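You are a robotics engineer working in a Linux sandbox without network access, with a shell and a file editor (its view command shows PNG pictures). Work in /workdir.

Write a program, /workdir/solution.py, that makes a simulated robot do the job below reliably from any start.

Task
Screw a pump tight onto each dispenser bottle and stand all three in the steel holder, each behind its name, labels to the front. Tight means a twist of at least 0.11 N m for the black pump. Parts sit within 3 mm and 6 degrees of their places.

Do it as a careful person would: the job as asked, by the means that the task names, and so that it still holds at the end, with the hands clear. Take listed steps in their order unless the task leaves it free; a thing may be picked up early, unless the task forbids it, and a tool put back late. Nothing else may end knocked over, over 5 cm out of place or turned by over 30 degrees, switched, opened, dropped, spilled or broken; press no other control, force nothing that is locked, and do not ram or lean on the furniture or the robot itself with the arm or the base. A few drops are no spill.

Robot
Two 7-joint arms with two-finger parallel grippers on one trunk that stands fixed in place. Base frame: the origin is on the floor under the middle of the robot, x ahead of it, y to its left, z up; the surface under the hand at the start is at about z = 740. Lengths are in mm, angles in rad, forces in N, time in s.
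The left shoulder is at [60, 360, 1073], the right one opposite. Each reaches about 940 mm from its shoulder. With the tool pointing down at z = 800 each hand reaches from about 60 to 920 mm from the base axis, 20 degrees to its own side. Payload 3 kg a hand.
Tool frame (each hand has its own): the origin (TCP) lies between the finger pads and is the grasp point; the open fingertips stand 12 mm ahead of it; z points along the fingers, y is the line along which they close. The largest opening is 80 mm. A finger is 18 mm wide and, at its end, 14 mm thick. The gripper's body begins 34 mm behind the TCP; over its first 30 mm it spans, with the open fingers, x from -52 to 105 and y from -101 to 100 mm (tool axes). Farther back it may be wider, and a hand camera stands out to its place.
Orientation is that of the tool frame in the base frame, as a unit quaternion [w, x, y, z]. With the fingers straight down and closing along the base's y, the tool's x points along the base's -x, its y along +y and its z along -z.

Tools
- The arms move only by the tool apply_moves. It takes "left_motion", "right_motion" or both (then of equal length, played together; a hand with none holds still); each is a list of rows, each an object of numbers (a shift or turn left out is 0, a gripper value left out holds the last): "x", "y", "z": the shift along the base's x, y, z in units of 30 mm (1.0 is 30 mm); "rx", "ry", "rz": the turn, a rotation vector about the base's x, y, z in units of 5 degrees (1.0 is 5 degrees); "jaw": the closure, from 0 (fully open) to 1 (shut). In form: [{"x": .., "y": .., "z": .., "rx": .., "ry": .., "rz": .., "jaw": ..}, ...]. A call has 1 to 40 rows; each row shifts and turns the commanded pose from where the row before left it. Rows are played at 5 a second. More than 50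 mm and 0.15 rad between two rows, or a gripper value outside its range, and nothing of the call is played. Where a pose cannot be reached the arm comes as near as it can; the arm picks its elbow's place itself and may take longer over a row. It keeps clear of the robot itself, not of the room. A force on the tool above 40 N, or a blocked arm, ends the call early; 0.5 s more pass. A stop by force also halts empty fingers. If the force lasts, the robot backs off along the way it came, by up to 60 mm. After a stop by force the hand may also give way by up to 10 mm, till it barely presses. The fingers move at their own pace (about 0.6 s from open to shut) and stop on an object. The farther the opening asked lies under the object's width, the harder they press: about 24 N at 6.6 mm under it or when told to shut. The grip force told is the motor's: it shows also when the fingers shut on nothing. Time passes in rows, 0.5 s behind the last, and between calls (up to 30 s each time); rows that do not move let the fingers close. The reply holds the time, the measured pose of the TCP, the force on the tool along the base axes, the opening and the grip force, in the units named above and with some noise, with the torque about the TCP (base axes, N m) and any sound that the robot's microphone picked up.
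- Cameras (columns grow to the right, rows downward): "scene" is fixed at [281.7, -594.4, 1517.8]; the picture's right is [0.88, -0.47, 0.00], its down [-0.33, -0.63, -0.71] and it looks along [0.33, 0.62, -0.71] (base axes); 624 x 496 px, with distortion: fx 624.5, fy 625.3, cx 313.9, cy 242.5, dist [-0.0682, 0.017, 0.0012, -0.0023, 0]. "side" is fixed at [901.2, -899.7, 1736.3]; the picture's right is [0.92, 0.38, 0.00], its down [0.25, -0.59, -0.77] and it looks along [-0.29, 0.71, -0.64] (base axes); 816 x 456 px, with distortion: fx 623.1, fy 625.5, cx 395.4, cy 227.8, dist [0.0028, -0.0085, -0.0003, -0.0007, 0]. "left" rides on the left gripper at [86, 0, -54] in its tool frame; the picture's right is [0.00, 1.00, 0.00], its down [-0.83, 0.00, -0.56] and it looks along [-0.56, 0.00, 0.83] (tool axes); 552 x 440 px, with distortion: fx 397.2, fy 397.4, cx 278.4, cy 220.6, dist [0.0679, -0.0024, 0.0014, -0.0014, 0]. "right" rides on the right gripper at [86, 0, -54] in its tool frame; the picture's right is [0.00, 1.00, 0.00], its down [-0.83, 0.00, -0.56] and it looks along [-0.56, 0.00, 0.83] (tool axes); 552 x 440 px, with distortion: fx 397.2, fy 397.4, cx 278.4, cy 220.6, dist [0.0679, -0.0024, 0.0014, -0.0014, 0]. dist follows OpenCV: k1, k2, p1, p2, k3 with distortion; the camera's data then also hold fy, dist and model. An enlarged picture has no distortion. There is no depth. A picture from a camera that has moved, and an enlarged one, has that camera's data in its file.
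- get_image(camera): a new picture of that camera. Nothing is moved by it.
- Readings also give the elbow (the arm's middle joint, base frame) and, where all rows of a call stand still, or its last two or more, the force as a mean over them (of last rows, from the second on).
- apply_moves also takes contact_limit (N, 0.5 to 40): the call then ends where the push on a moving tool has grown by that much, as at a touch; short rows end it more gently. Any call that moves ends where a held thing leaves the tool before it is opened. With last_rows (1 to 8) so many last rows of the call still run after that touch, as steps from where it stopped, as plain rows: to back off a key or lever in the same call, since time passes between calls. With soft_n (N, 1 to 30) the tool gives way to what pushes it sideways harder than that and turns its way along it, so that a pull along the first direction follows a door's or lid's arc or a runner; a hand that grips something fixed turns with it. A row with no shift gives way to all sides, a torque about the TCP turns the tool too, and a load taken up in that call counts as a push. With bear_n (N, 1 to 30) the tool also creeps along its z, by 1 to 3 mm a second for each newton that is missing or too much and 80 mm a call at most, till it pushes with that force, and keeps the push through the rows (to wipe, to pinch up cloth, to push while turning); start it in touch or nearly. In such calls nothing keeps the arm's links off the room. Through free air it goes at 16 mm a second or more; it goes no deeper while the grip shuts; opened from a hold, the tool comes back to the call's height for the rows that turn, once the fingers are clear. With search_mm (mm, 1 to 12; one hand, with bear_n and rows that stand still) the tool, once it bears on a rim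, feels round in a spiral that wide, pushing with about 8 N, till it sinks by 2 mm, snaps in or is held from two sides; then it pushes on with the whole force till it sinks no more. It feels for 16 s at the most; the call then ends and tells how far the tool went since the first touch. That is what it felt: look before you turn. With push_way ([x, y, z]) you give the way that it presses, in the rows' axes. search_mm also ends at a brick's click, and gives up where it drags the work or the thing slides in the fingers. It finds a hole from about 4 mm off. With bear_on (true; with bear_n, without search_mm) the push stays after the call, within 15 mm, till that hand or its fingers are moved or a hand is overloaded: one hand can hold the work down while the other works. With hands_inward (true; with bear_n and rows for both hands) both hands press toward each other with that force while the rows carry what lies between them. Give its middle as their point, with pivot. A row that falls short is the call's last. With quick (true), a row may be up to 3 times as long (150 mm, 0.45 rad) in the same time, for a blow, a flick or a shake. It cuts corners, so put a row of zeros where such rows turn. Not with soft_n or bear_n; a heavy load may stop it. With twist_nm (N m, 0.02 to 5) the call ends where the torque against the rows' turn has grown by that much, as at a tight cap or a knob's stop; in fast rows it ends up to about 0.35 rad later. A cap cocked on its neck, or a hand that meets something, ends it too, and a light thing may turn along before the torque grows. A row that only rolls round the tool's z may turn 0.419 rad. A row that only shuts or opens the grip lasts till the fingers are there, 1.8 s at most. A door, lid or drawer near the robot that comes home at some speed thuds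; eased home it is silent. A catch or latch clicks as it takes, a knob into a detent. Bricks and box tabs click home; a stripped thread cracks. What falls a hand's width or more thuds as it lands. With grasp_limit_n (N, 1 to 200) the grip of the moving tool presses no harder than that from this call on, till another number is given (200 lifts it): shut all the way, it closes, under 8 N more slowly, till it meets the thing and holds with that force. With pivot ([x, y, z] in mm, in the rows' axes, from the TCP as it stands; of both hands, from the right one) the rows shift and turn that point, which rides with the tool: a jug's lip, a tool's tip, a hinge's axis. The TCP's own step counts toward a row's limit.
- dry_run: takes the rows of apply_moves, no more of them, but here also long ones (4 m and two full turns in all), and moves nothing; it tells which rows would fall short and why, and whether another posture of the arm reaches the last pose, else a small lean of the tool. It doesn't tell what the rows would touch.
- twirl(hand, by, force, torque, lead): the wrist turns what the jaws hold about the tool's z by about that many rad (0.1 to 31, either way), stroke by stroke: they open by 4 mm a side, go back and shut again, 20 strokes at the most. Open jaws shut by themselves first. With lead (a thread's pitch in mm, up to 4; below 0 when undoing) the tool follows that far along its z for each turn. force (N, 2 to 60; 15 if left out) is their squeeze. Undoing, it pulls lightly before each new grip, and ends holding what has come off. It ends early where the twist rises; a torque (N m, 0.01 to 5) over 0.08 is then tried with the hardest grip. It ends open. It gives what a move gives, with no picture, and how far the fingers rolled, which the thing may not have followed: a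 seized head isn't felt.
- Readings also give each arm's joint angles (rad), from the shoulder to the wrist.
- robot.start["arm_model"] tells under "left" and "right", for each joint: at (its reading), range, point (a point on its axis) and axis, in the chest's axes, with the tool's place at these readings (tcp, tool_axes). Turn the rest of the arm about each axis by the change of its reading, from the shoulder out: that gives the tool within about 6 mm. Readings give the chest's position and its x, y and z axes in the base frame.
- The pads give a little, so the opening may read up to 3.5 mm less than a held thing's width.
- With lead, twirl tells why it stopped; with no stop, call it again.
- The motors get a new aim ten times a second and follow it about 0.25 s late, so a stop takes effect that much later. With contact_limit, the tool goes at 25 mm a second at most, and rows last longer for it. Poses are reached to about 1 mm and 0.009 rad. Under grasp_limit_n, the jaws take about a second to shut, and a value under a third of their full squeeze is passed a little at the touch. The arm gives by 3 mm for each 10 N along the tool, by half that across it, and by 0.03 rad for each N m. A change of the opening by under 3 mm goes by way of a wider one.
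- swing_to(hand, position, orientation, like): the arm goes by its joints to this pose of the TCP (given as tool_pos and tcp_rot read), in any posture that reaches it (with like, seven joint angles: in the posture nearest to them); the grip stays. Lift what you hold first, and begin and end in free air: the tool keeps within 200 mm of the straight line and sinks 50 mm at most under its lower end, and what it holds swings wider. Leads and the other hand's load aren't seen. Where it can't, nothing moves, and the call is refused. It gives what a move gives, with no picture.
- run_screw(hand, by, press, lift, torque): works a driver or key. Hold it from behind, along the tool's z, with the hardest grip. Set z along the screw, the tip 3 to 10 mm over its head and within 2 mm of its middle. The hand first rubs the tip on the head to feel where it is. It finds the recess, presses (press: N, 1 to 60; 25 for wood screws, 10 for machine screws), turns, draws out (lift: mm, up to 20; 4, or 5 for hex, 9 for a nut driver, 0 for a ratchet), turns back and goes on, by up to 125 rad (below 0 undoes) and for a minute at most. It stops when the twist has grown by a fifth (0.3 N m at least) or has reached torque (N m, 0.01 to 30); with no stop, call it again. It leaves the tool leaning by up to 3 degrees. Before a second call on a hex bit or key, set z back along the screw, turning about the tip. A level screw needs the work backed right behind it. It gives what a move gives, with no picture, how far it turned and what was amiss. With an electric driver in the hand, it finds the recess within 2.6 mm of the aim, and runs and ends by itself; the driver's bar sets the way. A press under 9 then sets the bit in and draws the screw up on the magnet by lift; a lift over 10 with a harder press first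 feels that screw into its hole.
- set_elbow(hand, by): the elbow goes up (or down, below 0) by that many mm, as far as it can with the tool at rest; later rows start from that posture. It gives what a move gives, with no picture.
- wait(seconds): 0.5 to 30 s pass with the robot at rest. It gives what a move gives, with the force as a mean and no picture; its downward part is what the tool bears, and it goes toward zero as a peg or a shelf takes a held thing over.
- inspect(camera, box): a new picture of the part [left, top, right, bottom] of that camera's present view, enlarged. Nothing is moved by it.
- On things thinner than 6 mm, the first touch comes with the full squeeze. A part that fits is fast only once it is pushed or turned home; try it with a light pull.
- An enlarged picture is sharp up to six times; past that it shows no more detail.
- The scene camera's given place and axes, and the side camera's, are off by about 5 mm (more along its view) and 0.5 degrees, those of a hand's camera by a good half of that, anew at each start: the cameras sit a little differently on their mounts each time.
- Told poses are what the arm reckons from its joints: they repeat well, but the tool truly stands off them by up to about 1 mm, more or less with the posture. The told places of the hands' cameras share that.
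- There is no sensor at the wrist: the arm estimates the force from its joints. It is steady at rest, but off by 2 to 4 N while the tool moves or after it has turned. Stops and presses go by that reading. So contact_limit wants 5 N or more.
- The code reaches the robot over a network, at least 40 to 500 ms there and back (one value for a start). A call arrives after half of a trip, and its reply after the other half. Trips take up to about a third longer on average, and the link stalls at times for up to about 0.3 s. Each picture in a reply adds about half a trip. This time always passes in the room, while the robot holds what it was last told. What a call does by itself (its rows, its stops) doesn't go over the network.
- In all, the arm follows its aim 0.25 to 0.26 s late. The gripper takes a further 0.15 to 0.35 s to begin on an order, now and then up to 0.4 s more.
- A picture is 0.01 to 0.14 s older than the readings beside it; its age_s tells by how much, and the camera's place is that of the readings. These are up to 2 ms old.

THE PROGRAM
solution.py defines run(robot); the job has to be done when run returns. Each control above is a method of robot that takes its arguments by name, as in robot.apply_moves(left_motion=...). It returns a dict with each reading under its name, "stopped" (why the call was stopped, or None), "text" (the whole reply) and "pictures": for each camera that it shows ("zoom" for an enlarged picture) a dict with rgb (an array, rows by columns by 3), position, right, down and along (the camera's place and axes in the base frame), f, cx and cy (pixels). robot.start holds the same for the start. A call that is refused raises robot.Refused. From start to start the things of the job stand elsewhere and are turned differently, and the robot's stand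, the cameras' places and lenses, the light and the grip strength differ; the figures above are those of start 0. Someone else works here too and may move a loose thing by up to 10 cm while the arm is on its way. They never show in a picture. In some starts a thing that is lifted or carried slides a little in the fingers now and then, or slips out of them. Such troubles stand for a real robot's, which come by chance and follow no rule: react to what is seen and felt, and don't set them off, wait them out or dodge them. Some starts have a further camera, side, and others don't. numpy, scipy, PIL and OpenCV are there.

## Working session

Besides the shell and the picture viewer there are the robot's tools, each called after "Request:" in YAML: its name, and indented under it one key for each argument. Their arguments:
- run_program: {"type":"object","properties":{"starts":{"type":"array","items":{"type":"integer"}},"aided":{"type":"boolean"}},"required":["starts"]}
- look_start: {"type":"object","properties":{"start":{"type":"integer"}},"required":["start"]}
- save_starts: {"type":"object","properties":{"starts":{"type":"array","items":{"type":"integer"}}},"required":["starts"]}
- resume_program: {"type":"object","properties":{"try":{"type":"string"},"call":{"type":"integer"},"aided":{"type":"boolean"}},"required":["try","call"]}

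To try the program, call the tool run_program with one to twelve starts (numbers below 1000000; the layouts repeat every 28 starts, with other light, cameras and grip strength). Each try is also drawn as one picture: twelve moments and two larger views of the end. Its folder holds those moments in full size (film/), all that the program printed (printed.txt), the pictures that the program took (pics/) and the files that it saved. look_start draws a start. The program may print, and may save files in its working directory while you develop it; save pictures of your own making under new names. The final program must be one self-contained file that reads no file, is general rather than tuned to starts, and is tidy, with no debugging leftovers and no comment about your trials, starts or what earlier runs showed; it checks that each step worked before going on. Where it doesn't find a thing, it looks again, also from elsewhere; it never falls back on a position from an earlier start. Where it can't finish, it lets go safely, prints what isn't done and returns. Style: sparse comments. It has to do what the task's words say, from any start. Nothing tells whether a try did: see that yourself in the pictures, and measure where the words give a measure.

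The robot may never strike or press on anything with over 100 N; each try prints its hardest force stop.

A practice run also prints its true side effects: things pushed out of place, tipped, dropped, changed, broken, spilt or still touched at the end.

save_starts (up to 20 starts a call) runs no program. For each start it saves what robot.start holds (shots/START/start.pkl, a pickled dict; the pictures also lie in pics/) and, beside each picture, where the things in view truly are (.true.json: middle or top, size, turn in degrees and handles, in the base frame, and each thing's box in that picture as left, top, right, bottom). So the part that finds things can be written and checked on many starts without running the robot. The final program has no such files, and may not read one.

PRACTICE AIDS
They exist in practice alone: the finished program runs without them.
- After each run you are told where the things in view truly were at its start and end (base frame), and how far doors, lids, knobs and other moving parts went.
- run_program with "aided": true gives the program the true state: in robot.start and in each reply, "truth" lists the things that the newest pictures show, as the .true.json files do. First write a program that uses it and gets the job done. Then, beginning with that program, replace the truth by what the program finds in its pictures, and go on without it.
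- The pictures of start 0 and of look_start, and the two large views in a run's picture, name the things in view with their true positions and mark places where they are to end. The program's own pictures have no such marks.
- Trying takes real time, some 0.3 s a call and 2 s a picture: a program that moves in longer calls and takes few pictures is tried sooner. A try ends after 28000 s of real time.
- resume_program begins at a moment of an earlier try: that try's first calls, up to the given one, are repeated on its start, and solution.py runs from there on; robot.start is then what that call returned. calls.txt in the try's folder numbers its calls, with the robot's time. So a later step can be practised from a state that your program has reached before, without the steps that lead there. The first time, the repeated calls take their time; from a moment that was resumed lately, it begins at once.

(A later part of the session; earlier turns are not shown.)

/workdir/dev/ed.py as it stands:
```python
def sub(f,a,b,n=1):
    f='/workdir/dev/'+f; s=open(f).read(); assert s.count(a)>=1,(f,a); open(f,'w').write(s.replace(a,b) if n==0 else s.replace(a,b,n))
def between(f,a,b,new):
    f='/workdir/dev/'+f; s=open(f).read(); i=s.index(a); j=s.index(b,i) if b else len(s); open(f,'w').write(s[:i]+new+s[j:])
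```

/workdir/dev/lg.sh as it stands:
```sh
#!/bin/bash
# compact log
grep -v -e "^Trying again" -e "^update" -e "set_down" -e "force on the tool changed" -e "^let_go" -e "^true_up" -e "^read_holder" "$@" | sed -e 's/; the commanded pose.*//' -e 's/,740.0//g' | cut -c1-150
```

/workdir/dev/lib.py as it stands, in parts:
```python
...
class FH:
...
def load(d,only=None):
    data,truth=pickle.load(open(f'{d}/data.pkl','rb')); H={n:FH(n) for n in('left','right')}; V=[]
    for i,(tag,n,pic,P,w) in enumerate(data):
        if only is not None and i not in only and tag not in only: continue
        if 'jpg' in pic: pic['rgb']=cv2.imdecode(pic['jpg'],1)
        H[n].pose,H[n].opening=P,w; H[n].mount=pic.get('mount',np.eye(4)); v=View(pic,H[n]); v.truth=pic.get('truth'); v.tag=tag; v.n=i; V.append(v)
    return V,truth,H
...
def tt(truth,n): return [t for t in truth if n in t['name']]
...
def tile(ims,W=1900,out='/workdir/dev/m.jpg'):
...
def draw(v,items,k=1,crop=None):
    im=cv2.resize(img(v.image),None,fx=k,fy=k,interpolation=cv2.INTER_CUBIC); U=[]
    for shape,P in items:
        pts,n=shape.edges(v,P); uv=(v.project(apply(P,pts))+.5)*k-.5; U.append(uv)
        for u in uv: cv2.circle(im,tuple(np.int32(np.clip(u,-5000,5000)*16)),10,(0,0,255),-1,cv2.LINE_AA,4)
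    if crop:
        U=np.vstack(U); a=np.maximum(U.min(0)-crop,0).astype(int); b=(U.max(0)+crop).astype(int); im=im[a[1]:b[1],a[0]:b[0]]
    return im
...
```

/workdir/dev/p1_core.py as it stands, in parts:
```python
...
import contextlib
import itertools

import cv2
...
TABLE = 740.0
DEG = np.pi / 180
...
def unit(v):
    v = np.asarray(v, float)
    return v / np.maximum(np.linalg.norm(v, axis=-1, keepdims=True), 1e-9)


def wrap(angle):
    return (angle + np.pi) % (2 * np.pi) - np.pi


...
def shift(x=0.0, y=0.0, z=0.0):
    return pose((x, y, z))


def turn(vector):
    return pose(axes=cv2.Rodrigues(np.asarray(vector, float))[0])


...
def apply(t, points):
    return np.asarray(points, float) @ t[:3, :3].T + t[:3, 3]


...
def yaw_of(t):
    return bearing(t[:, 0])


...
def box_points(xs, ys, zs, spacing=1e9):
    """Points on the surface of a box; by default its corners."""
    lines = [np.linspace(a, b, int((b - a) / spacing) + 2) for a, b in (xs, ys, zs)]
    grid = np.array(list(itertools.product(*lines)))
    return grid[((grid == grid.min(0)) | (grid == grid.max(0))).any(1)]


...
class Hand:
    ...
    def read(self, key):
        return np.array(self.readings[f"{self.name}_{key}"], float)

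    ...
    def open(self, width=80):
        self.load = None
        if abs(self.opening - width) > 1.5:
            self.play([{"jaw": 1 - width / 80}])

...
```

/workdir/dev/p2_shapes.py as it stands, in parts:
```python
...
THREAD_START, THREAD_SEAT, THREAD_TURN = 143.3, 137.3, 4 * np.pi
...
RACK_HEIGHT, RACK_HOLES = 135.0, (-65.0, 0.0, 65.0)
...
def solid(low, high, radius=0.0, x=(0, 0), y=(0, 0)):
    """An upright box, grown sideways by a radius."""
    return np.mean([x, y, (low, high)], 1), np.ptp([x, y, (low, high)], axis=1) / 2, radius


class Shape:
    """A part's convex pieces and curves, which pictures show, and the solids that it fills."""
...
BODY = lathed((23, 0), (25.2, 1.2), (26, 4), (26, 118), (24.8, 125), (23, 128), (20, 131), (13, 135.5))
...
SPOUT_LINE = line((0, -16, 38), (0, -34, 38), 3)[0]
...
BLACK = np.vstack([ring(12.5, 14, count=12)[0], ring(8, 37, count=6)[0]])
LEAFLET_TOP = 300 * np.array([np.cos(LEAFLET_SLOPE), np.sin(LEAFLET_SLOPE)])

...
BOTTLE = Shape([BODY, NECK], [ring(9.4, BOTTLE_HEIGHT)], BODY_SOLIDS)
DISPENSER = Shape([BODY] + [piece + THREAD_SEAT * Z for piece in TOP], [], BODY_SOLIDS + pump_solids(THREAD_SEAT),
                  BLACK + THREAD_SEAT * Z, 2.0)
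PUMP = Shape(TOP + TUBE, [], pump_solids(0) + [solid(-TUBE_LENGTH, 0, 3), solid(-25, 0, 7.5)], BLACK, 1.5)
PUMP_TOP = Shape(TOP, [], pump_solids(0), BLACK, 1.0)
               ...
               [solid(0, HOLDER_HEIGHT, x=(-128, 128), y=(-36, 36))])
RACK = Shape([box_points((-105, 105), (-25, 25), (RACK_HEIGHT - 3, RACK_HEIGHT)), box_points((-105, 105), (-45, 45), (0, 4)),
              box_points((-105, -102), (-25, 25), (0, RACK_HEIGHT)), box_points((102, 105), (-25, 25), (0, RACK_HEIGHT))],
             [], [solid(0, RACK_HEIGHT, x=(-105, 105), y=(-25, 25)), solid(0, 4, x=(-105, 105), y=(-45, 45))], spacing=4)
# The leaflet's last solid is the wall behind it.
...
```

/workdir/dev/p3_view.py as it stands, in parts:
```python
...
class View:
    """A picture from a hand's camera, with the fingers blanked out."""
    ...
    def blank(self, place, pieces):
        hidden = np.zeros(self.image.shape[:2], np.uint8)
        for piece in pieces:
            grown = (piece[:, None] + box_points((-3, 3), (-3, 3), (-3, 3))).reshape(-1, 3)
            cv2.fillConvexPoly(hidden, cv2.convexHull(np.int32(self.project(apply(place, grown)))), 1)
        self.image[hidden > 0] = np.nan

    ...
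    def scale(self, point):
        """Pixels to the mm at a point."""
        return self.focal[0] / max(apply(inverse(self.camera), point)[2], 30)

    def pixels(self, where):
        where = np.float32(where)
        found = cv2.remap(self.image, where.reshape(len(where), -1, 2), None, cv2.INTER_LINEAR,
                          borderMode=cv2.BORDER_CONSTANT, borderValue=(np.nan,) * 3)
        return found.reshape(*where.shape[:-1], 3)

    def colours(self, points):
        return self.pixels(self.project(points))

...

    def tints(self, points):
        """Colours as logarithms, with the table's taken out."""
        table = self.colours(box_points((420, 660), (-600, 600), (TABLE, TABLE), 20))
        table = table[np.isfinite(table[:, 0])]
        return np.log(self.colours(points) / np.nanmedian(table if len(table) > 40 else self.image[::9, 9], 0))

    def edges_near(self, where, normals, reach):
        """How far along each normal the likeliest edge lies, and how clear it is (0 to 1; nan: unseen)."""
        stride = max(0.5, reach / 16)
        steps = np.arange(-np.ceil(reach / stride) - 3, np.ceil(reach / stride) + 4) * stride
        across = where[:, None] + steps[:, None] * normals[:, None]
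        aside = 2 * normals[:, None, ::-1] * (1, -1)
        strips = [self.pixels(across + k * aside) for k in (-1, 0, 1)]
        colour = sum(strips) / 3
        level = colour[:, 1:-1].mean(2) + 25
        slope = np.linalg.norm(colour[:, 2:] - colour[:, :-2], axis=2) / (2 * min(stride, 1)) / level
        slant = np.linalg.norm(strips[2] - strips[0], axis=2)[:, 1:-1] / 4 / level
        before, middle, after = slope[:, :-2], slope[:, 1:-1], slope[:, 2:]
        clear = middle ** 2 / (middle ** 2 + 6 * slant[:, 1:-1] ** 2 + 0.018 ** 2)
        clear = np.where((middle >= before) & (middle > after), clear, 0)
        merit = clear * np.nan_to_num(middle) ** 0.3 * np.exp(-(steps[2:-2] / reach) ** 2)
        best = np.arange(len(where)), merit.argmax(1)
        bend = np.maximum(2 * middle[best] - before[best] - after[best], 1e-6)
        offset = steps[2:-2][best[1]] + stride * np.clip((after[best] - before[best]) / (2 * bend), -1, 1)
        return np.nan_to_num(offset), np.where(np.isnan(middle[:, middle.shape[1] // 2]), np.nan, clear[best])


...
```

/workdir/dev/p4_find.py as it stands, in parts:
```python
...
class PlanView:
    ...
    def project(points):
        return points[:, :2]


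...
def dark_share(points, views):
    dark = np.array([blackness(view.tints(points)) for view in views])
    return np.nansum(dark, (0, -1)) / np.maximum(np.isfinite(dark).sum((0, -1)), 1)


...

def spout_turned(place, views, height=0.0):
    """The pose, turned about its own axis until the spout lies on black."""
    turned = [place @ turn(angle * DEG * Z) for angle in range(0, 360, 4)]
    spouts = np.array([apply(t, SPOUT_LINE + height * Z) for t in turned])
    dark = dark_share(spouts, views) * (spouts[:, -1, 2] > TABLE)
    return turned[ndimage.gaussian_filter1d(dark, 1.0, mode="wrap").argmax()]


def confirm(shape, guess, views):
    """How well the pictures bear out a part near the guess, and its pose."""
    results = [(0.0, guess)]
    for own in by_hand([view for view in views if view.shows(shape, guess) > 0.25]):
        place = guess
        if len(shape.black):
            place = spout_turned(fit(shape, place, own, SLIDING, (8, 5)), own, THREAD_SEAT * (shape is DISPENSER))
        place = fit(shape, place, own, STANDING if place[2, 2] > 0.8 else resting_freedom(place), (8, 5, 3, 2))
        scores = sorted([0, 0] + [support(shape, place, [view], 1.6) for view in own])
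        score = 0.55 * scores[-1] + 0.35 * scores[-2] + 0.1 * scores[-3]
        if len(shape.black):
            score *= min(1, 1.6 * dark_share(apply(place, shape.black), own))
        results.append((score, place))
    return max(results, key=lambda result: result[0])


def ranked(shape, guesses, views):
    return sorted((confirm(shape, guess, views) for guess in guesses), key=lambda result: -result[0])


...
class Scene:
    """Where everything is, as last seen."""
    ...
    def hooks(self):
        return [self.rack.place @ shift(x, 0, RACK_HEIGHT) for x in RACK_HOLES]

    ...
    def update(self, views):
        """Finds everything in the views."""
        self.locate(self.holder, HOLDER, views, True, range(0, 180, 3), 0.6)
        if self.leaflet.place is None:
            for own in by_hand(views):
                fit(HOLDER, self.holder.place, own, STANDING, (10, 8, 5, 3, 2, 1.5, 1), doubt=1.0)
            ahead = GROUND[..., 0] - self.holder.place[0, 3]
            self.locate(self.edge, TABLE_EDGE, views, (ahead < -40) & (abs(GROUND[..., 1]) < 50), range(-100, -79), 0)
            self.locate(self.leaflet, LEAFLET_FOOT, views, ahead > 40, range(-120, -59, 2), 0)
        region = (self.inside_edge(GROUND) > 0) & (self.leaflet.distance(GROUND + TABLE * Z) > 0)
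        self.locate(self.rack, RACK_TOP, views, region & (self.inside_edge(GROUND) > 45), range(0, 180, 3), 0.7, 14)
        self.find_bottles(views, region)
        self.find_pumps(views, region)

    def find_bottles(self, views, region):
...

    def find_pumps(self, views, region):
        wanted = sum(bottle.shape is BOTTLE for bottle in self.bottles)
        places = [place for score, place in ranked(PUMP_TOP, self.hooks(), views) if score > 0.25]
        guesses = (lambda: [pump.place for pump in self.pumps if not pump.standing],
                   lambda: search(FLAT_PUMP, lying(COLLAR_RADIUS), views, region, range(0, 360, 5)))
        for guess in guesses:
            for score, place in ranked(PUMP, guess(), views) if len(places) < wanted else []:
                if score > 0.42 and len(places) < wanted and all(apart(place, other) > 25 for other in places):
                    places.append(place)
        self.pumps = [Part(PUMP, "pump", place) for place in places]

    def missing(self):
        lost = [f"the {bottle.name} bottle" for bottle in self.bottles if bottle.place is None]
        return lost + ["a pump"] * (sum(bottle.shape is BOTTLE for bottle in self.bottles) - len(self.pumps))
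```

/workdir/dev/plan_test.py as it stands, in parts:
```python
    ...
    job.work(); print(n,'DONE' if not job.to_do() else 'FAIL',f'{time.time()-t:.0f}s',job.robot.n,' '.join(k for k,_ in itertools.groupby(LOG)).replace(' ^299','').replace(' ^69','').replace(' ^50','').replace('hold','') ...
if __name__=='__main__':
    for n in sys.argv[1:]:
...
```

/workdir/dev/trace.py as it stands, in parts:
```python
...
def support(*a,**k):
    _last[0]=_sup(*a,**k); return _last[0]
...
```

View /workdir/dev/m.jpg

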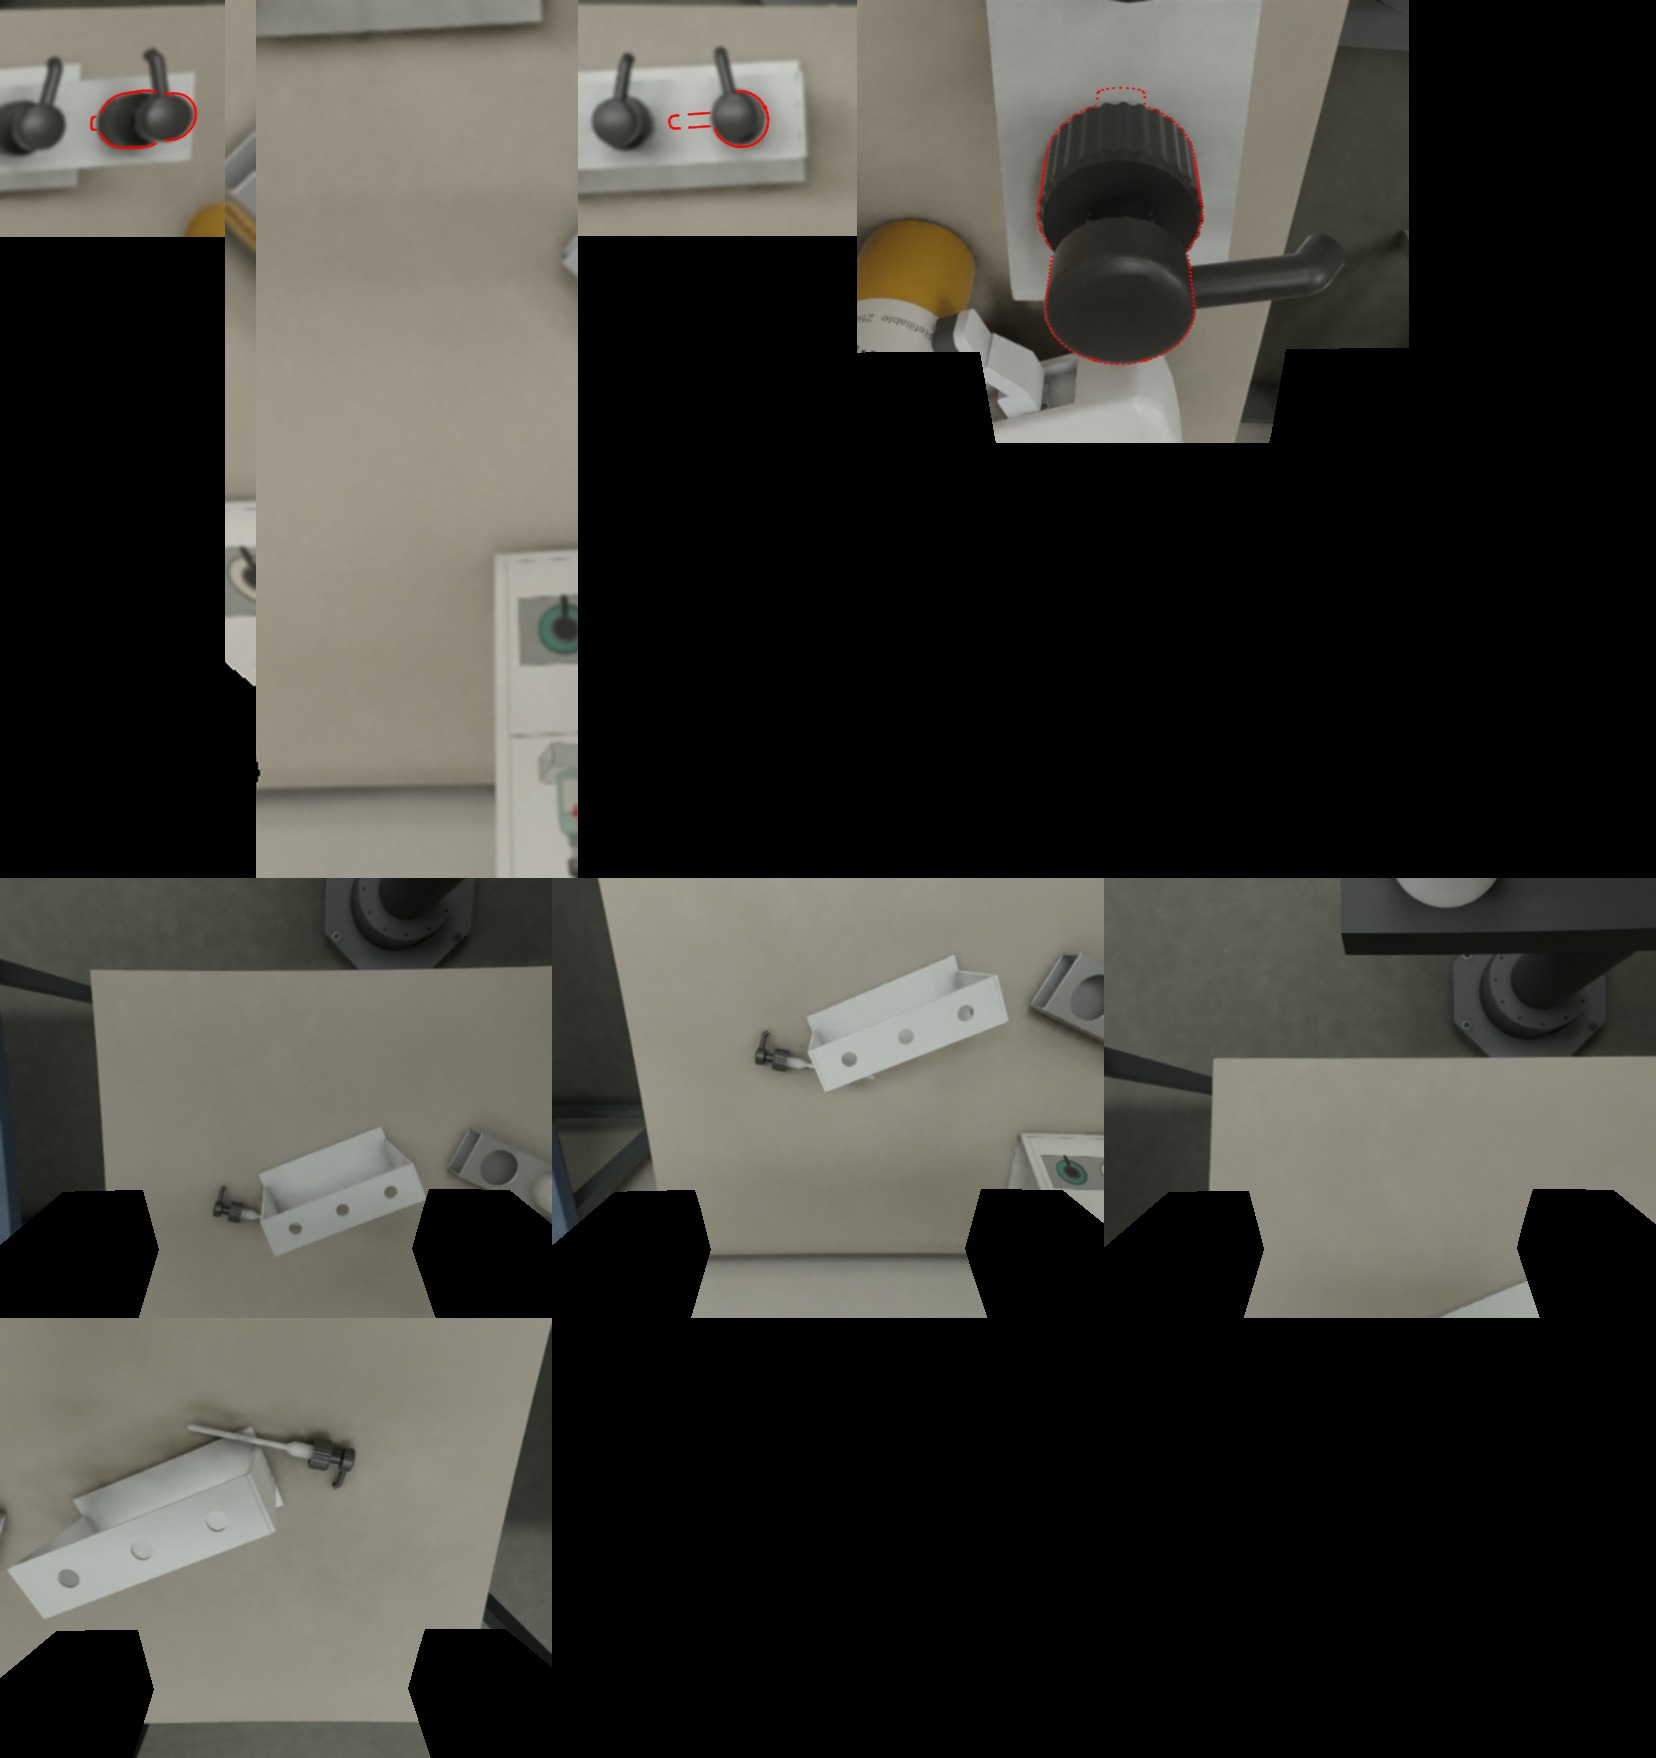

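```bash
cd /workdir; echo == 7; bash dev/lg.sh -a runs/024_start7/log.txt | grep -av " off #" | grep -a -B7 '^!! #214'; echo == 26; bash dev/lg.sh -a runs/024_start26/log.txt | grep -av " off #" | grep -a -B6 -e '^!! #119' -e '^!! #199' -e '^!! #769' | grep -av -e plan -e fetch -e "sight=> v[0-9]* sh"; for s in 26 4; do bash dev/lg.sh -a runs/024_start$s/log.txt | sed -n '/^stand/,/^[bfh]/p' | grep -av -e plan -e label | cut -c1-135; done
```

```text
== 7
 stroke=> #174 0.53 726 z893.6 gf35.9 -0.03/30.4 -0.01/30.4 -0.02/30.4 0.05/30.4 0.04/30.4 0.21/30.4 0.55/30.7 0.55/30.7 0.02/45.4 
 sight=> v46 pump(380.9,-99.3,877.7 -97.1) 0.87 TRUE[370, -97, 837] -97 t0 
stand #199 v55 shampoo*(381.9,-99.7 9.5)
 look_round=> v55 shampoo*(381.4,-98.2 18.3) 0.93 TRUE[382, -99, 816] -96 t0 mount [-2.21  0.77 -8.28] 
  label -96.2 rel -114.5
 plan=> [L,G(z153 yaw90 lean0),(382.4,24.7,747.0 114.9)] 
 sight=> v59 shampoo*(381.5,-98.1 13.6) 0.80 TRUE[382, -99, 816] -96 t0 
!! #214 v60 sup 0.80 the fingers met something at the shampoo
== 26
  sight=> v36 pump(526.1,-76.8,875.0 -71.2) 0.87 TRUE[516, -80, 834] -71 t0 
  check_grip=> #112 v37 grip(-0.0,-0.3,16.4 90.4 t0.3) pump(525.7,-77.0,1019.9 -71.2) 0.76 w30.4 TRUE[516, -80, 980] -71 t0 
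  check_grip=> #115 v38 grip(-1.4,-0.3,16.4 90.4) pump(459.9,-176.0,1037.3 -149.4) 0.78 w30.4 TRUE[455, -168, 997] -149 t0 
  check_grip=> #118 v39 grip(-3.9,-0.8,28.5 90.3 t15.1) pump(460.2,-174.7,980.1 -149.3 t14.9) 0.19 w30.4 TRUE[456, -169, 952] -149 t0 
!! #119 v40 sup 0.19 the tube did not go into the bottle
--
  sight=> v54 pump(526.2,-76.5,875.0 -71.1) 0.88 TRUE[516, -80, 834] -71 t0 
  check_grip=> #183 v55 grip(-0.4,-0.4,16.5 90.1 t0.6) pump(524.9,-76.9,1018.8 -71.1) 0.79 w30.4 TRUE[516, -80, 979] -71 t0 
  check_grip=> #186 v56 grip(-2.0,-0.2,16.4 90.1 t0.6) pump(460.2,-175.6,1036.4 -149.1 t0.5) 0.78 w30.4 TRUE[456, -168, 997] -149 t1 
  check_grip=> #189 v57 grip(-2.2,0.1,16.9 90.0 t1.8) pump(460.9,-176.2,991.3 -149.5 t1.6) 0.73 w30.4 TRUE[457, -169, 952] -149 t1 
!! #199 v59 sup 0.26 the pump does not sit right in the fingers
--
 sight=> v195 holder(584.7,218.2 176.5) 0.65 TRUE[584, 219, 762] 177 t0 
hang_up #758 v204 pump(512.4,112.8,754.3 82.7 t89.5)
 lay_handy #758 v204 pump(512.4,112.8,754.3 82.7 t89.5)
  sight=> v204 pump(520.0,112.1,752.1 68.7 t88.1) 0.90 TRUE[470, 111, 753] 79 t90 
!! #769 v206 sup 0.02 the pump does not sit right in the fingers
stand #340 v91 shampoo*(463.2,-175.4 149.5)
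 look_round=> v91 shampoo*(461.0,-175.8 149.5) 0.92 TRUE[461, -176, 816] -149 t0 mount [ 0.24 -2.2  -3.63] 
 sight=> v95 shampoo*(460.7,-175.9 146.0) 0.89 TRUE[461, -176, 816] -149 t0 
 check_grip=> #357 v96 grip(-1.1,0.1,155.4 -89.8) shampoo*(460.6,-175.8,787.7 145.7) 0.89 w30.7 TRUE[461, -175, 865] -149 t0 
 check_grip=> #362 v97 grip(-1.1,0.5,155.7 -89.5 t0.3) shampoo*(658.4,209.8,808.4 114.2 t0.5) 0.91 w30.7 TRUE[659, 211, 886] 180 t0 
 sight=> v98 holder(577.1,216.1 175.6) 0.71 TRUE[576, 217, 762] 176 t0 
 feed=> #370 (659.7,209.6,745.8 114.4) for (658.8,209.9,747.0 114.4) 
 sight=> v99 shampoo*(659.7,210.1,747.0 104.0) 0.78 TRUE[659, 211, 823] 180 t0 
 sight=> v100 holder(577.2,216.1 175.5) 0.85 TRUE[576, 217, 762] 176 t0 
stand #393 v109 shampoo*(660.4,210.8,747.0 118.1)
 sight=> v109 shampoo*(659.6,210.3,747.0 116.1) 0.79 TRUE[659, 211, 823] 180 t0 
 check_grip=> #405 v110 grip(-0.5,-0.5,154.6 -89.9 t0.4) shampoo*(658.5,210.5,807.0 115.7) 0.91 w30.7 TRUE[659, 211, 884] 180 t0 
 sight=> v111 holder(576.7,216.0 175.6) 0.67 TRUE[576, 217, 762] 176 t0 
 feed=> #415 (658.9,209.3,745.8 114.0) for (658.5,209.7,747.0 114.4) 
 sight=> v112 shampoo*(659.0,209.3,747.0 107.3) 0.77 TRUE[659, 210, 823] 178 t0 
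 sight=> v113 holder(577.1,216.2 175.5) 0.81 TRUE[576, 217, 762] 176 t0 
stand #439 v122 shampoo*(659.9,209.7,747.0 117.3)
 sight=> v122 shampoo*(658.8,209.3,747.0 113.4) 0.77 TRUE[659, 210, 823] 178 t0 
 check_grip=> #447 v123 grip(-0.7,-0.3,154.9 -89.8) shampoo*(658.3,209.6,807.3 113.1) 0.90 w30.7 TRUE[658, 210, 885] 178 t0 
 sight=> v124 holder(576.9,215.9 175.6) 0.68 TRUE[576, 217, 762] 176 t0 
 feed=> #457 (659.2,209.5,745.5 114.5) for (658.7,209.6,747.0 114.3) 
 sight=> v125 shampoo*(659.6,209.3,747.0 99.2) 0.77 TRUE[659, 210, 823] 179 t0 
 sight=> v126 holder(577.1,216.1 175.5) 0.82 TRUE[576, 217, 762] 176 t0 
stand #480 v135 shampoo*(660.3,210.0,747.0 118.1)
 sight=> v135 shampoo*(659.4,209.6,747.0 117.9) 0.76 TRUE[659, 210, 823] 179 t0 
 check_grip=> #491 v136 grip(0.1,-3.9,155.8 -90.1 t1.3) shampoo*(657.4,213.0,808.3 118.4 t1.2) 0.90 w30.7 TRUE[658, 212, 885] 180 t1 
 sight=> v137 holder(584.6,218.1 176.6) 0.74 TRUE[584, 219, 762] 177 t0 
 feed=> #499 (666.6,213.9,745.8 115.1 t0.3) for (666.5,213.2,747.0 115.3) 
 sight=> v138 shampoo*(667.2,213.5,747.0 112.7) 0.78 TRUE[667, 214, 823] 177 t0 
 sight=> v139 holder(584.8,218.4 176.5) 0.83 TRUE[584, 219, 762] 177 t0 
bring_to_work #522 v148 shower (449.2,438.6 15.3)
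stand #699 v186 shower *(435.6,-123.0 -35.3)
 look_round=> v186 shower *(433.3,-123.8 -34.6) 0.89 TRUE[433, -123, 816] -34 t0 mount [-0.25 -1.22  2.09] 
 sight=> v190 shower *(433.2,-123.8 -35.2) 0.91 TRUE[433, -123, 816] -34 t0 
 check_grip=> #719 v191 grip(-0.7,-1.3,154.3 59.7 t0.5) shower *(432.8,-122.9,788.9 -35.1 t0.5) 0.96 w30.7 TRUE[433, -123, 866] -34 t1 
 check_grip=> #723 v192 grip(-0.1,-1.8,153.6 59.6 t0.6) shower *(501.6,223.3,809.8 176.3 t0.4) 0.88 w30.7 TRUE[501, 224, 886] 177 t0 
 sight=> v193 holder(584.9,218.4 176.6) 0.68 TRUE[584, 219, 762] 177 t0 
 feed=> #735 (503.7,221.9,746.7 176.3 t0.3) for (503.1,223.3,747.0 176.3) 
 sight=> v194 shower *(503.8,222.3,747.0 177.3) 0.75 TRUE[503, 223, 823] 177 t0 
 sight=> v195 holder(584.7,218.2 176.5) 0.65 TRUE[584, 219, 762] 177 t0 
hang_up #758 v204 pump(512.4,112.8,754.3 82.7 t89.5)
stand #273 v73 shampoo*(433.8,234.8 -30.1)
 look_round=> v73 shampoo*(433.4,234.3 -30.4) 0.91 TRUE[433, 234, 816] -31 t0 mount [ 2.38 -0.1   0.18] 
 sight=> v77 shampoo*(433.3,234.2 -27.3) 0.93 TRUE[433, 234, 816] -31 t0 
 check_grip=> #292 v78 grip(2.0,1.3,169.9 -89.8 t1.7) shampoo*(429.9,232.3,773.0 -27.4 t1.9) 0.76 w23.5 TRUE[432, 234, 839] -32 t1 
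 check_grip=> #296 v79 grip(2.2,1.2,173.7 -90.2 t1.5) shampoo*(592.0,21.1,805.3 67.7 t0.3) 0.74 w23.5 TRUE[591, 21, 875] 63 t2 
 sight=> v80 holder(625.5,95.6 67.7) 0.89 TRUE[625, 95, 762] 68 t0 
      off #306 left [ 0.48 -0.9   3.01] [ 0.31 -0.02 -0.46] [ 0.36  0.46  0.23  1.83 -0.13  0.9  -2.9 ]
  check_grip=> #308 v81 grip(2.9,1.5,181.4 -90.0 t2.0) shampoo*(596.4,18.1,750.6 66.5 t0.4) 0.76 w23.5 TRUE[595, 19, 828] 61 t2 
 feed=> #310 (594.3,18.9,746.2 67.1) for (594.4,19.7,747.0 67.2) 
 sight=> v82 shampoo*(594.0,19.8,747.0 72.8) 0.81 TRUE[593, 20, 823] 62 t0 
 sight=> v83 holder(625.7,95.4 67.8) 0.85 TRUE[625, 95, 762] 68 t0 
stand #333 v92 shampoo*(595.3,18.9,747.0 63.9)
 sight=> v92 shampoo*(593.7,19.7,747.0 49.4) 0.80 TRUE[593, 20, 823] 62 t0 
 check_grip=> #345 v93 grip(0.0,-0.7,153.6 -89.5) shampoo*(594.4,20.5,808.6 49.0) 0.90 w30.8 TRUE[593, 20, 885] 62 t0 
 check_grip=> #347 v94 grip(0.6,-0.2,153.5 -89.4 t0.4) shampoo*(595.1,19.6,809.7 67.5 t0.4) 0.89 w30.8 TRUE[594, 20, 887] 81 t0 
 sight=> v95 holder(625.4,95.5 67.7) 0.81 TRUE[625, 95, 762] 68 t0 
 feed=> #361 (593.7,19.4,746.3 67.4 t0.4) for (594.3,19.7,747.0 67.2) 
 sight=> v96 shampoo*(593.9,19.5,747.0 59.6) 0.82 TRUE[593, 19, 823] 80 t0 
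 sight=> v97 holder(625.6,95.5 67.8) 0.75 TRUE[625, 95, 762] 68 t0 
stand #385 v106 shampoo*(592.8,19.9,747.0 81.4)
 sight=> v106 shampoo*(593.7,19.6,747.0 76.5) 0.78 TRUE[593, 19, 823] 80 t0 
 check_grip=> #393 v107 grip(0.9,-0.9,154.0 -89.5 t0.8) shampoo*(594.6,20.1,808.6 76.4 t0.7) 0.86 w30.6 TRUE[593, 20, 884] 80 t0 
 check_grip=> #395 v108 grip(0.9,-1.1,154.0 -89.3 t0.7) shampoo*(594.1,19.7,809.3 67.3 t0.3) 0.90 w30.6 TRUE[594, 19, 885] 71 t1 
 sight=> v109 holder(625.7,95.4 67.7) 0.84 TRUE[625, 95, 762] 68 t0 
 feed=> #407 (595.2,19.3,747.4 66.8) for (594.6,19.6,747.0 67.2) 
 sight=> v110 shampoo*(594.5,19.2,747.0 48.0) 0.82 TRUE[594, 19, 823] 71 t0 
 sight=> v111 holder(625.8,95.7 67.7) 0.76 TRUE[625, 95, 762] 68 t0 
stand #430 v120 shampoo*(593.0,19.7,747.0 71.8)
 sight=> v120 shampoo*(594.4,19.1,747.0 61.0) 0.80 TRUE[594, 19, 823] 71 t0 
 check_grip=> #442 v121 grip(-1.2,0.5,153.5 -90.4 t0.5) shampoo*(594.5,19.3,808.1 61.2) 0.92 w30.8 TRUE[594, 19, 885] 71 t0 
 check_grip=> #444 v122 grip(-1.5,0.4,153.9 -90.7 t0.7) shampoo*(593.6,20.1,808.7 67.3) 0.90 w30.8 TRUE[593, 20, 886] 77 t0 
 sight=> v123 holder(625.6,95.6 67.8) 0.86 TRUE[625, 95, 762] 68 t0 
 feed=> #452 (594.4,19.0,745.9 67.3) for (594.6,19.7,747.0 67.3) 
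 sight=> v124 shampoo*(594.6,19.0,747.0 73.8) 0.81 TRUE[594, 18, 823] 77 t0 
 sight=> v125 holder(625.6,95.7 67.8) 0.75 TRUE[625, 95, 762] 68 t0 
stand #476 v134 shampoo*(593.8,19.2,747.0 77.5)
 sight=> v134 shampoo*(594.6,18.6,747.0 82.7) 0.79 TRUE[594, 18, 823] 77 t0 
!! #484 v136 sup 0.79 the shampoo slipped out of the fingers
      #485 t=936.0 apply_moves stopped: stopped in row 1 (left hand): the held thing left the tool
bring_to_work #507 v144 shower (532.4,393.1 9.0)
stand #713 v194 shower *(488.5,-69.7 -63.6)
 look_round=> v194 shower *(486.3,-69.9 -62.7) 0.89 TRUE[486, -70, 816] -63 t0 mount [-1.58 -0.67 -5.68] 
 sight=> v198 shower *(486.6,-69.6 -62.5) 0.93 TRUE[486, -70, 816] -63 t0 
 check_grip=> #730 v199 grip(0.6,0.9,152.7 -90.0 t0.5) shower *(485.4,-69.2,790.8 -62.3 t0.3) 0.91 w30.6 TRUE[485, -69, 866] -63 t0 
 check_grip=> #734 v200 grip(1.9,1.0,152.7 -90.3 t0.7) shower *(657.4,171.8,808.5 68.2 t0.8) 0.87 w30.6 TRUE[656, 171, 884] 67 t0 
 sight=> v201 holder(625.7,95.3 67.9) 0.74 TRUE[625, 95, 762] 68 t0 
 feed=> #749 (657.2,172.4,747.5 68.1) for (656.6,171.3,747.0 67.9) 
 sight=> v202 shower *(656.9,172.3,747.0 76.4) 0.80 TRUE[656, 172, 823] 67 t0 
 sight=> v203 holder(625.7,95.5 67.8) 0.66 TRUE[625, 95, 762] 68 t0 
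stand #772 v212 shower *(656.2,172.6,747.0 68.4)
 sight=> v212 shower *(656.4,172.1,747.0 67.1) 0.79 TRUE[656, 172, 823] 67 t0 
 check_grip=> #780 v213 grip(-5.0,-2.7,154.8 89.7 t1.9) shower *(660.4,167.5,810.1 67.2 t2.0) 0.91 w30.6 TRUE[658, 170, 886] 67 t2 
 sight=> v214 holder(628.4,94.7 66.1) 0.77 TRUE[628, 94, 762] 66 t0 
 feed=> #793 (662.4,169.6,746.6 65.8 t0.3) for (661.6,169.7,747.0 66.1) 
 sight=> v215 shower *(662.4,169.3,747.0 65.3) 0.81 TRUE[662, 169, 823] 65 t0 
 sight=> v216 holder(628.6,94.8 66.1) 0.67 TRUE[628, 94, 762] 66 t0 
hang_up #817 v225 pump(579.5,-383.2,755.8 74.7 t88.4)
```

```bash
cd /workdir; grep -a "^Trying" runs/024_start2/log.txt | tail -2 | cut -c1-300; ls runs | awk -F_ '{a[$1]=a[$1]" "substr($2,6)} END{for(k in a) print k,a[k]}' | sort | tail -16; ls dev/*.py | tr '\n' ' '; du -sh runs; cd dev; export OMP_NUM_THREADS=1 OPENBLAS_NUM_THREADS=1; cat > v.py <<'E'
from lib import *
import cProfile,pstats
V,_,H=load('/workdir/runs/024_start13',list(range(8))+list(range(22,30)))
for h in H.values(): h.mount=np.eye(4)
S=Scene(); t=time.time(); S.update(V[:8]); print(time.time()-t)
pr=cProfile.Profile(); pr.enable(); S.update(V[8:]); pr.disable(); pstats.Stats(pr).sort_stats('cumtime').print_stats(16)
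E
python v.py | cut -c1-140 | grep -v '^$'
```

```text
Trying again: it found no way there; nothing moved.
Trying again: it found no way there; nothing moved.
009  20
010  1 20 3
011  0
012  10
013  10
014  10
015  10
016  0 13 17 2 22 23 3 4 7 9
017  29 30 34 35 38 39 40 43 47 49 54 55
018  0
019  0
020  0
021  1 3 4 6
022  1
023  0 1 13 3 5
024  0 1 13 2 26 4 5 7
dev/base0.py dev/dbg.py dev/e.py dev/e_collect.py dev/e_hold.py dev/ed.py dev/fake.py dev/g.py dev/g1.py dev/g2.py dev/g3.py dev/g4.py dev/g5.py dev/hand.py dev/lib.py dev/mont.py dev/p1_core.py dev/p2_shapes.py dev/p3_view.py dev/p4_find.py dev/p5_move.py dev/p6_job.py dev/plan_test.py dev/trace.py dev/truth.py dev/v.py 2.1G	runs
59.96129393577576
         915897 function calls (915391 primitive calls) in 8.740 seconds
   Ordered by: cumulative time
   List reduced from 291 to 16 due to restriction <16>
   ncalls  tottime  percall  cumtime  percall filename:lineno(function)
        1    0.008    0.008    8.740    8.740 /workdir/dev/p4_find.py:226(update)
       32    0.005    0.000    6.017    0.188 /workdir/dev/p4_find.py:84(confirm)
    98/48    0.001    0.000    5.502    0.115 {built-in method builtins.sorted}
        6    0.000    0.000    5.502    0.917 /workdir/dev/p4_find.py:100(ranked)
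       35    0.000    0.000    5.501    0.157 /workdir/dev/p4_find.py:101(<genexpr>)
        1    0.000    0.000    5.421    5.421 /workdir/dev/p4_find.py:240(find_bottles)
       56    0.143    0.003    4.874    0.087 /workdir/dev/p3_view.py:99(fit)
      695    0.544    0.001    2.671    0.004 /workdir/dev/p2_shapes.py:68(edges)
     8370    1.074    0.000    2.148    0.000 /workdir/dev/p3_view.py:28(project)
        1    0.000    0.000    2.131    2.131 /workdir/dev/p4_find.py:261(find_pumps)
        1    0.000    0.000    1.979    1.979 /workdir/dev/p4_find.py:242(<lambda>)
        1    0.015    0.015    1.978    1.978 /workdir/dev/p4_find.py:52(search)
        2    0.187    0.093    1.796    0.898 /workdir/dev/p4_find.py:40(features)
      694    0.585    0.001    1.563    0.002 /workdir/dev/p3_view.py:62(edges_near)
    20710    1.392    0.000    1.392    0.000 {method 'reduce' of 'numpy.ufunc' objects}
      114    0.065    0.001    1.134    0.010 /workdir/dev/p3_view.py:56(tints)
```

```bash
cd /workdir/dev; mkdir -p old; cp p[0-9]_*.py old/; export OMP_NUM_THREADS=1 OPENBLAS_NUM_THREADS=1; python - <<'E'
from ed import *
between('p3_view.py','    def tints(self','    def edges_near','''    @functools.cached_property
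    def table_colour(self):
        table = self.colours(box_points((420, 660), (-600, 600), (TABLE, TABLE), 20))
        table = table[np.isfinite(table[:, 0])]
        return np.nanmedian(table if len(table) > 40 else self.image[::9, 9], 0)

    def tints(self, points):
        """Colours as logarithms, with the table's taken out."""
        return np.log(self.colours(points) / self.table_colour)

    def streaks(self, lines, width):
        """How much darker each line is than both its sides."""
        where = self.project(lines)
        aside = width * self.scale(lines[0, 0]) * unit(where[:, -1:] - where[:, :1])[..., ::-1] * (1, -1)
        middle, left, right = (np.log(self.pixels(where + k * aside).max(2)) for k in (0, -1, 1))
        return np.nan_to_num(np.clip(np.minimum(left, right) - middle, 0, 0.3)).mean(1)

''')
sub('p1_core.py','import itertools\n','import functools\nimport itertools\n')
between('p4_find.py','def spout_turned','def confirm','''def spout_turned(place, views, height=0.0):
    """The pose, turned about its own axis until the spout lies on a dark streak."""
    turned = [place @ turn(angle * DEG * Z) for angle in range(0, 360, 3)]
    spouts = np.array([apply(t, SPOUT_LINE + height * Z) for t in turned])
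    scores = sum(view.streaks(spouts, 7.0) for view in views) + 0.03 * dark_share(spouts, views)
    return turned[ndimage.gaussian_filter1d(scores * (spouts[:, -1, 2] > TABLE), 1.0, mode="wrap").argmax()]


''')
sub('p4_find.py','''        self.find_bottles(views, region)
        self.find_pumps(views, region)
''','''        hung = [place for score, place in ranked(PUMP_TOP, self.hooks(), views) if score > 0.25]
        self.find_bottles(views, region)
        self.find_pumps(views, region, hung)
''')
between('p4_find.py','    def find_pumps','        guesses = (lambda: [pump','''    def find_pumps(self, views, region, places):
        wanted = sum(bottle.shape is BOTTLE for bottle in self.bottles)
        for view in views:
            view.blank(self.rack.place, RACK_FRAME)
            for bottle in self.bottles:
                if bottle.place is not None:
                    view.blank(bottle.place, [BODY])
''')
sub('p2_shapes.py','''RACK = Shape([box_points((-105, 105), (-25, 25), (RACK_HEIGHT - 3, RACK_HEIGHT)), box_points((-105, 105), (-45, 45), (0, 4)),
              box_points((-105, -102), (-25, 25), (0, RACK_HEIGHT)), box_points((102, 105), (-25, 25), (0, RACK_HEIGHT))],
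             [], [solid(''','''RACK = Shape(RACK_FRAME + [box_points((-105, 105), (-45, 45), (0, 4))], [],
             [solid(''')
sub('p2_shapes.py','LEAFLET_TOP = 300','''RACK_FRAME = [box_points(x, (-25, 25), (low, RACK_HEIGHT))
              for x, low in (((-105, 105), RACK_HEIGHT - 3), ((-105, -102), 0), ((102, 105), 0))]
LEAFLET_TOP = 300''')
E
cat > sv.py <<'E'
# replay the surveys of a run against truth
from lib import *
import re,lib
def replay(d,step=1,first=0):
    log=open(f'{d}/log.txt',errors='ignore').read(); R=[(int(a),int(b)) for a,b in re.findall(r'update=> v(\d+)-(\d+)',log)]
    R=R[:1]+R[1+first::step]
    data,_=pickle.load(open(f'{d}/data.pkl','rb')); H={n:FH(n) for n in('left','right')}; S=Scene(); last=''
    for a,b in R:
        V=[];tr={}
        for i in range(a,b+1):
            tag,n,pic,P,w=data[i]; pic=dict(pic,rgb=cv2.imdecode(pic['jpg'],1)); H[n].pose,H[n].opening,H[n].mount=P,w,pic['mount']; V.append(View(pic,H[n]))
            for t in pic['truth']: tr[t['name'],tuple(t['centre'])]=t
        try: S.update(V)
        except Trouble as e: print(d[-8:],a,e); continue
        o=[]
        for p in S.bottles+S.pumps:
            if p.place is None: continue
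            if p.shape is not BOTTLE:
                P=p.place@shift(z=THREAD_SEAT*(p.shape is DISPENSER)); c=apply(P,(0,-11.3,-41))
                t=min(tt(tr.values(),'pump'),key=lambda t:np.linalg.norm(c-t['centre'])); e=np.linalg.norm((c-t['centre'])[:2])
                y=wrap(yaw_of(P)-t['yaw']*DEG)/DEG if p.standing else 0
                if e>4 or abs(y)>4: o.append(f'{p.name[:4]}{"" if p.standing else "_"} e{e:.0f} y{y:.0f}')
        o=' '.join(o)+str(S.missing() or '')
        if o and o!=last: print(d[-8:],a,b,o,flush=True)
        last=o
    print(d[-8:],len(R),'surveys')
if __name__=='__main__':
    for s in sys.argv[2:]: replay(f'/workdir/runs/{sys.argv[1]}_start{s}',2)
E
(python sv.py 024 1 5 0 26 > /tmp/a.txt 2>&1 &); timeout 570 python sv.py 024 7 2 13 4; cat /tmp/a.txt
```

```text
4_start7 2 9 pump e5 y-1 pump e5 y0 pump_ e17 y0
4_start7 22 29 pump_ e13 y0
4_start7 6 surveys
4_start2 2 9 pump_ e14 y0
4_start2 22 29 pump_ e16 y0
4_start2 61 68 pump_ e14 y0
4_start2 90 97 pump_ e15 y0
4_start2 120 127 cond_ e13 y0 pump_ e13 y0
4_start2 140 147 pump_ e13 y0['a pump']
4_start2 7 surveys
_start13 190 197 pump e63 y20
_start13 10 surveys
4_start4 217 224 show e3 y7
4_start4 9 surveys
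4_start1 6 surveys
4_start5 2 9 pump e5 y1 pump e5 y1['a pump']
4_start5 2 17 pump e5 y1 pump e5 y1 pump_ e715 y0
4_start5 31 46 pump_ e722 y0
4_start5 177 192 sham e0 y4
4_start5 257 272 cond e0 y-5
4_start5 273 288 cond e0 y-6
4_start5 289 304 cond e2 y10
4_start5 305 320 cond e0 y-5
4_start5 321 336 cond e2 y11
4_start5 337 352 cond e2 y8
4_start5 17 surveys
4_start0 2 9 pump e6 y-0 pump e4 y1 pump_ e6 y0
4_start0 157 164 cond e2 y10
4_start0 6 surveys
_start26 2 9 pump_ e13 y0
_start26 22 29 pump_ e4 y0
_start26 101 108 sham e3 y-10
_start26 127 134 sham e2 y-9
_start26 151 158 sham e3 y-8 pump e1 y4
_start26 196 203 sham e3 y-9 pump_ e14 y0
_start26 215 222 sham e3 y-10 pump_ e15 y0
_start26 233 240 sham e3 y-10 pump_ e5 y0
_start26 9 surveys
```

```bash
cd /workdir/dev; export OMP_NUM_THREADS=1 OPENBLAS_NUM_THREADS=1; cat > v.py <<'E'
from lib import *
import lib
V,_,H=load('/workdir/runs/024_start5',list(range(2,18)))
_r=ranked; last=[]
def rk(s,g,v):
    r=_r(s,g,v)
    if s is PUMP: last[:]=r; print([(round(a,2),b[:2,3].round()) for a,b in r[:5]])
    return r
lib.ranked=rk
S=Scene(); S.update(V[:8])
for a,b in last[:2]: print([round(support(PUMP,b,[v],1.6),2) for v in V[:8]],dark_share(apply(b,BLACK),V[:8]))
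S.update(V)
for a,b in last[:2]: print([round(support(PUMP,b,[v],1.6),2) for v in V],dark_share(apply(b,BLACK),V))
ims=[]
for a,b in last[:2]:
    for v in sorted(V,key=lambda v:-support(PUMP,b,[v],1.6))[:3]: ims.append(draw(v,[(PUMP,b)],2,50))
tile(ims,1500)
E
python v.py | sed 's/np.float[0-9]*//g'
```

```text
[]
[((0.3), array([1029.,  364.])), ((0.25), array([ 663., -655.])), ((0.22), array([1012.,  337.])), ((0.22), array([ 576., -655.])), ((0.2), array([ 517., -656.]))]
[(0.0), (0.55), (0.0), (0.0), (0.0), (0.0), (0.0), (0.0)] 1.0
[(0.0), (0.0), (0.0), (0.0), (0.31), (0.22), (0.0), (0.0)] 0.8545722431606717
[]
[((0.6), array([ 699., -433.])), ((0.3), array([1029.,  364.])), ((0.27), array([324., 556.])), ((0.23), array([ 724., -656.])), ((0.22), array([1012.,  337.]))]
[(0.0), (0.0), (0.0), (0.0), (0.6), (0.63), (0.26), (0.12), (0.0), (0.0), (0.0), (0.0), (0.0), (0.49), (0.17), (0.0)] 0.7857581244574653
[(0.0), (0.55), (0.0), (0.0), (0.0), (0.0), (0.0), (0.0), (0.0), (0.0), (0.0), (0.0), (0.0), (0.0), (0.0), (0.0)] 1.0
```

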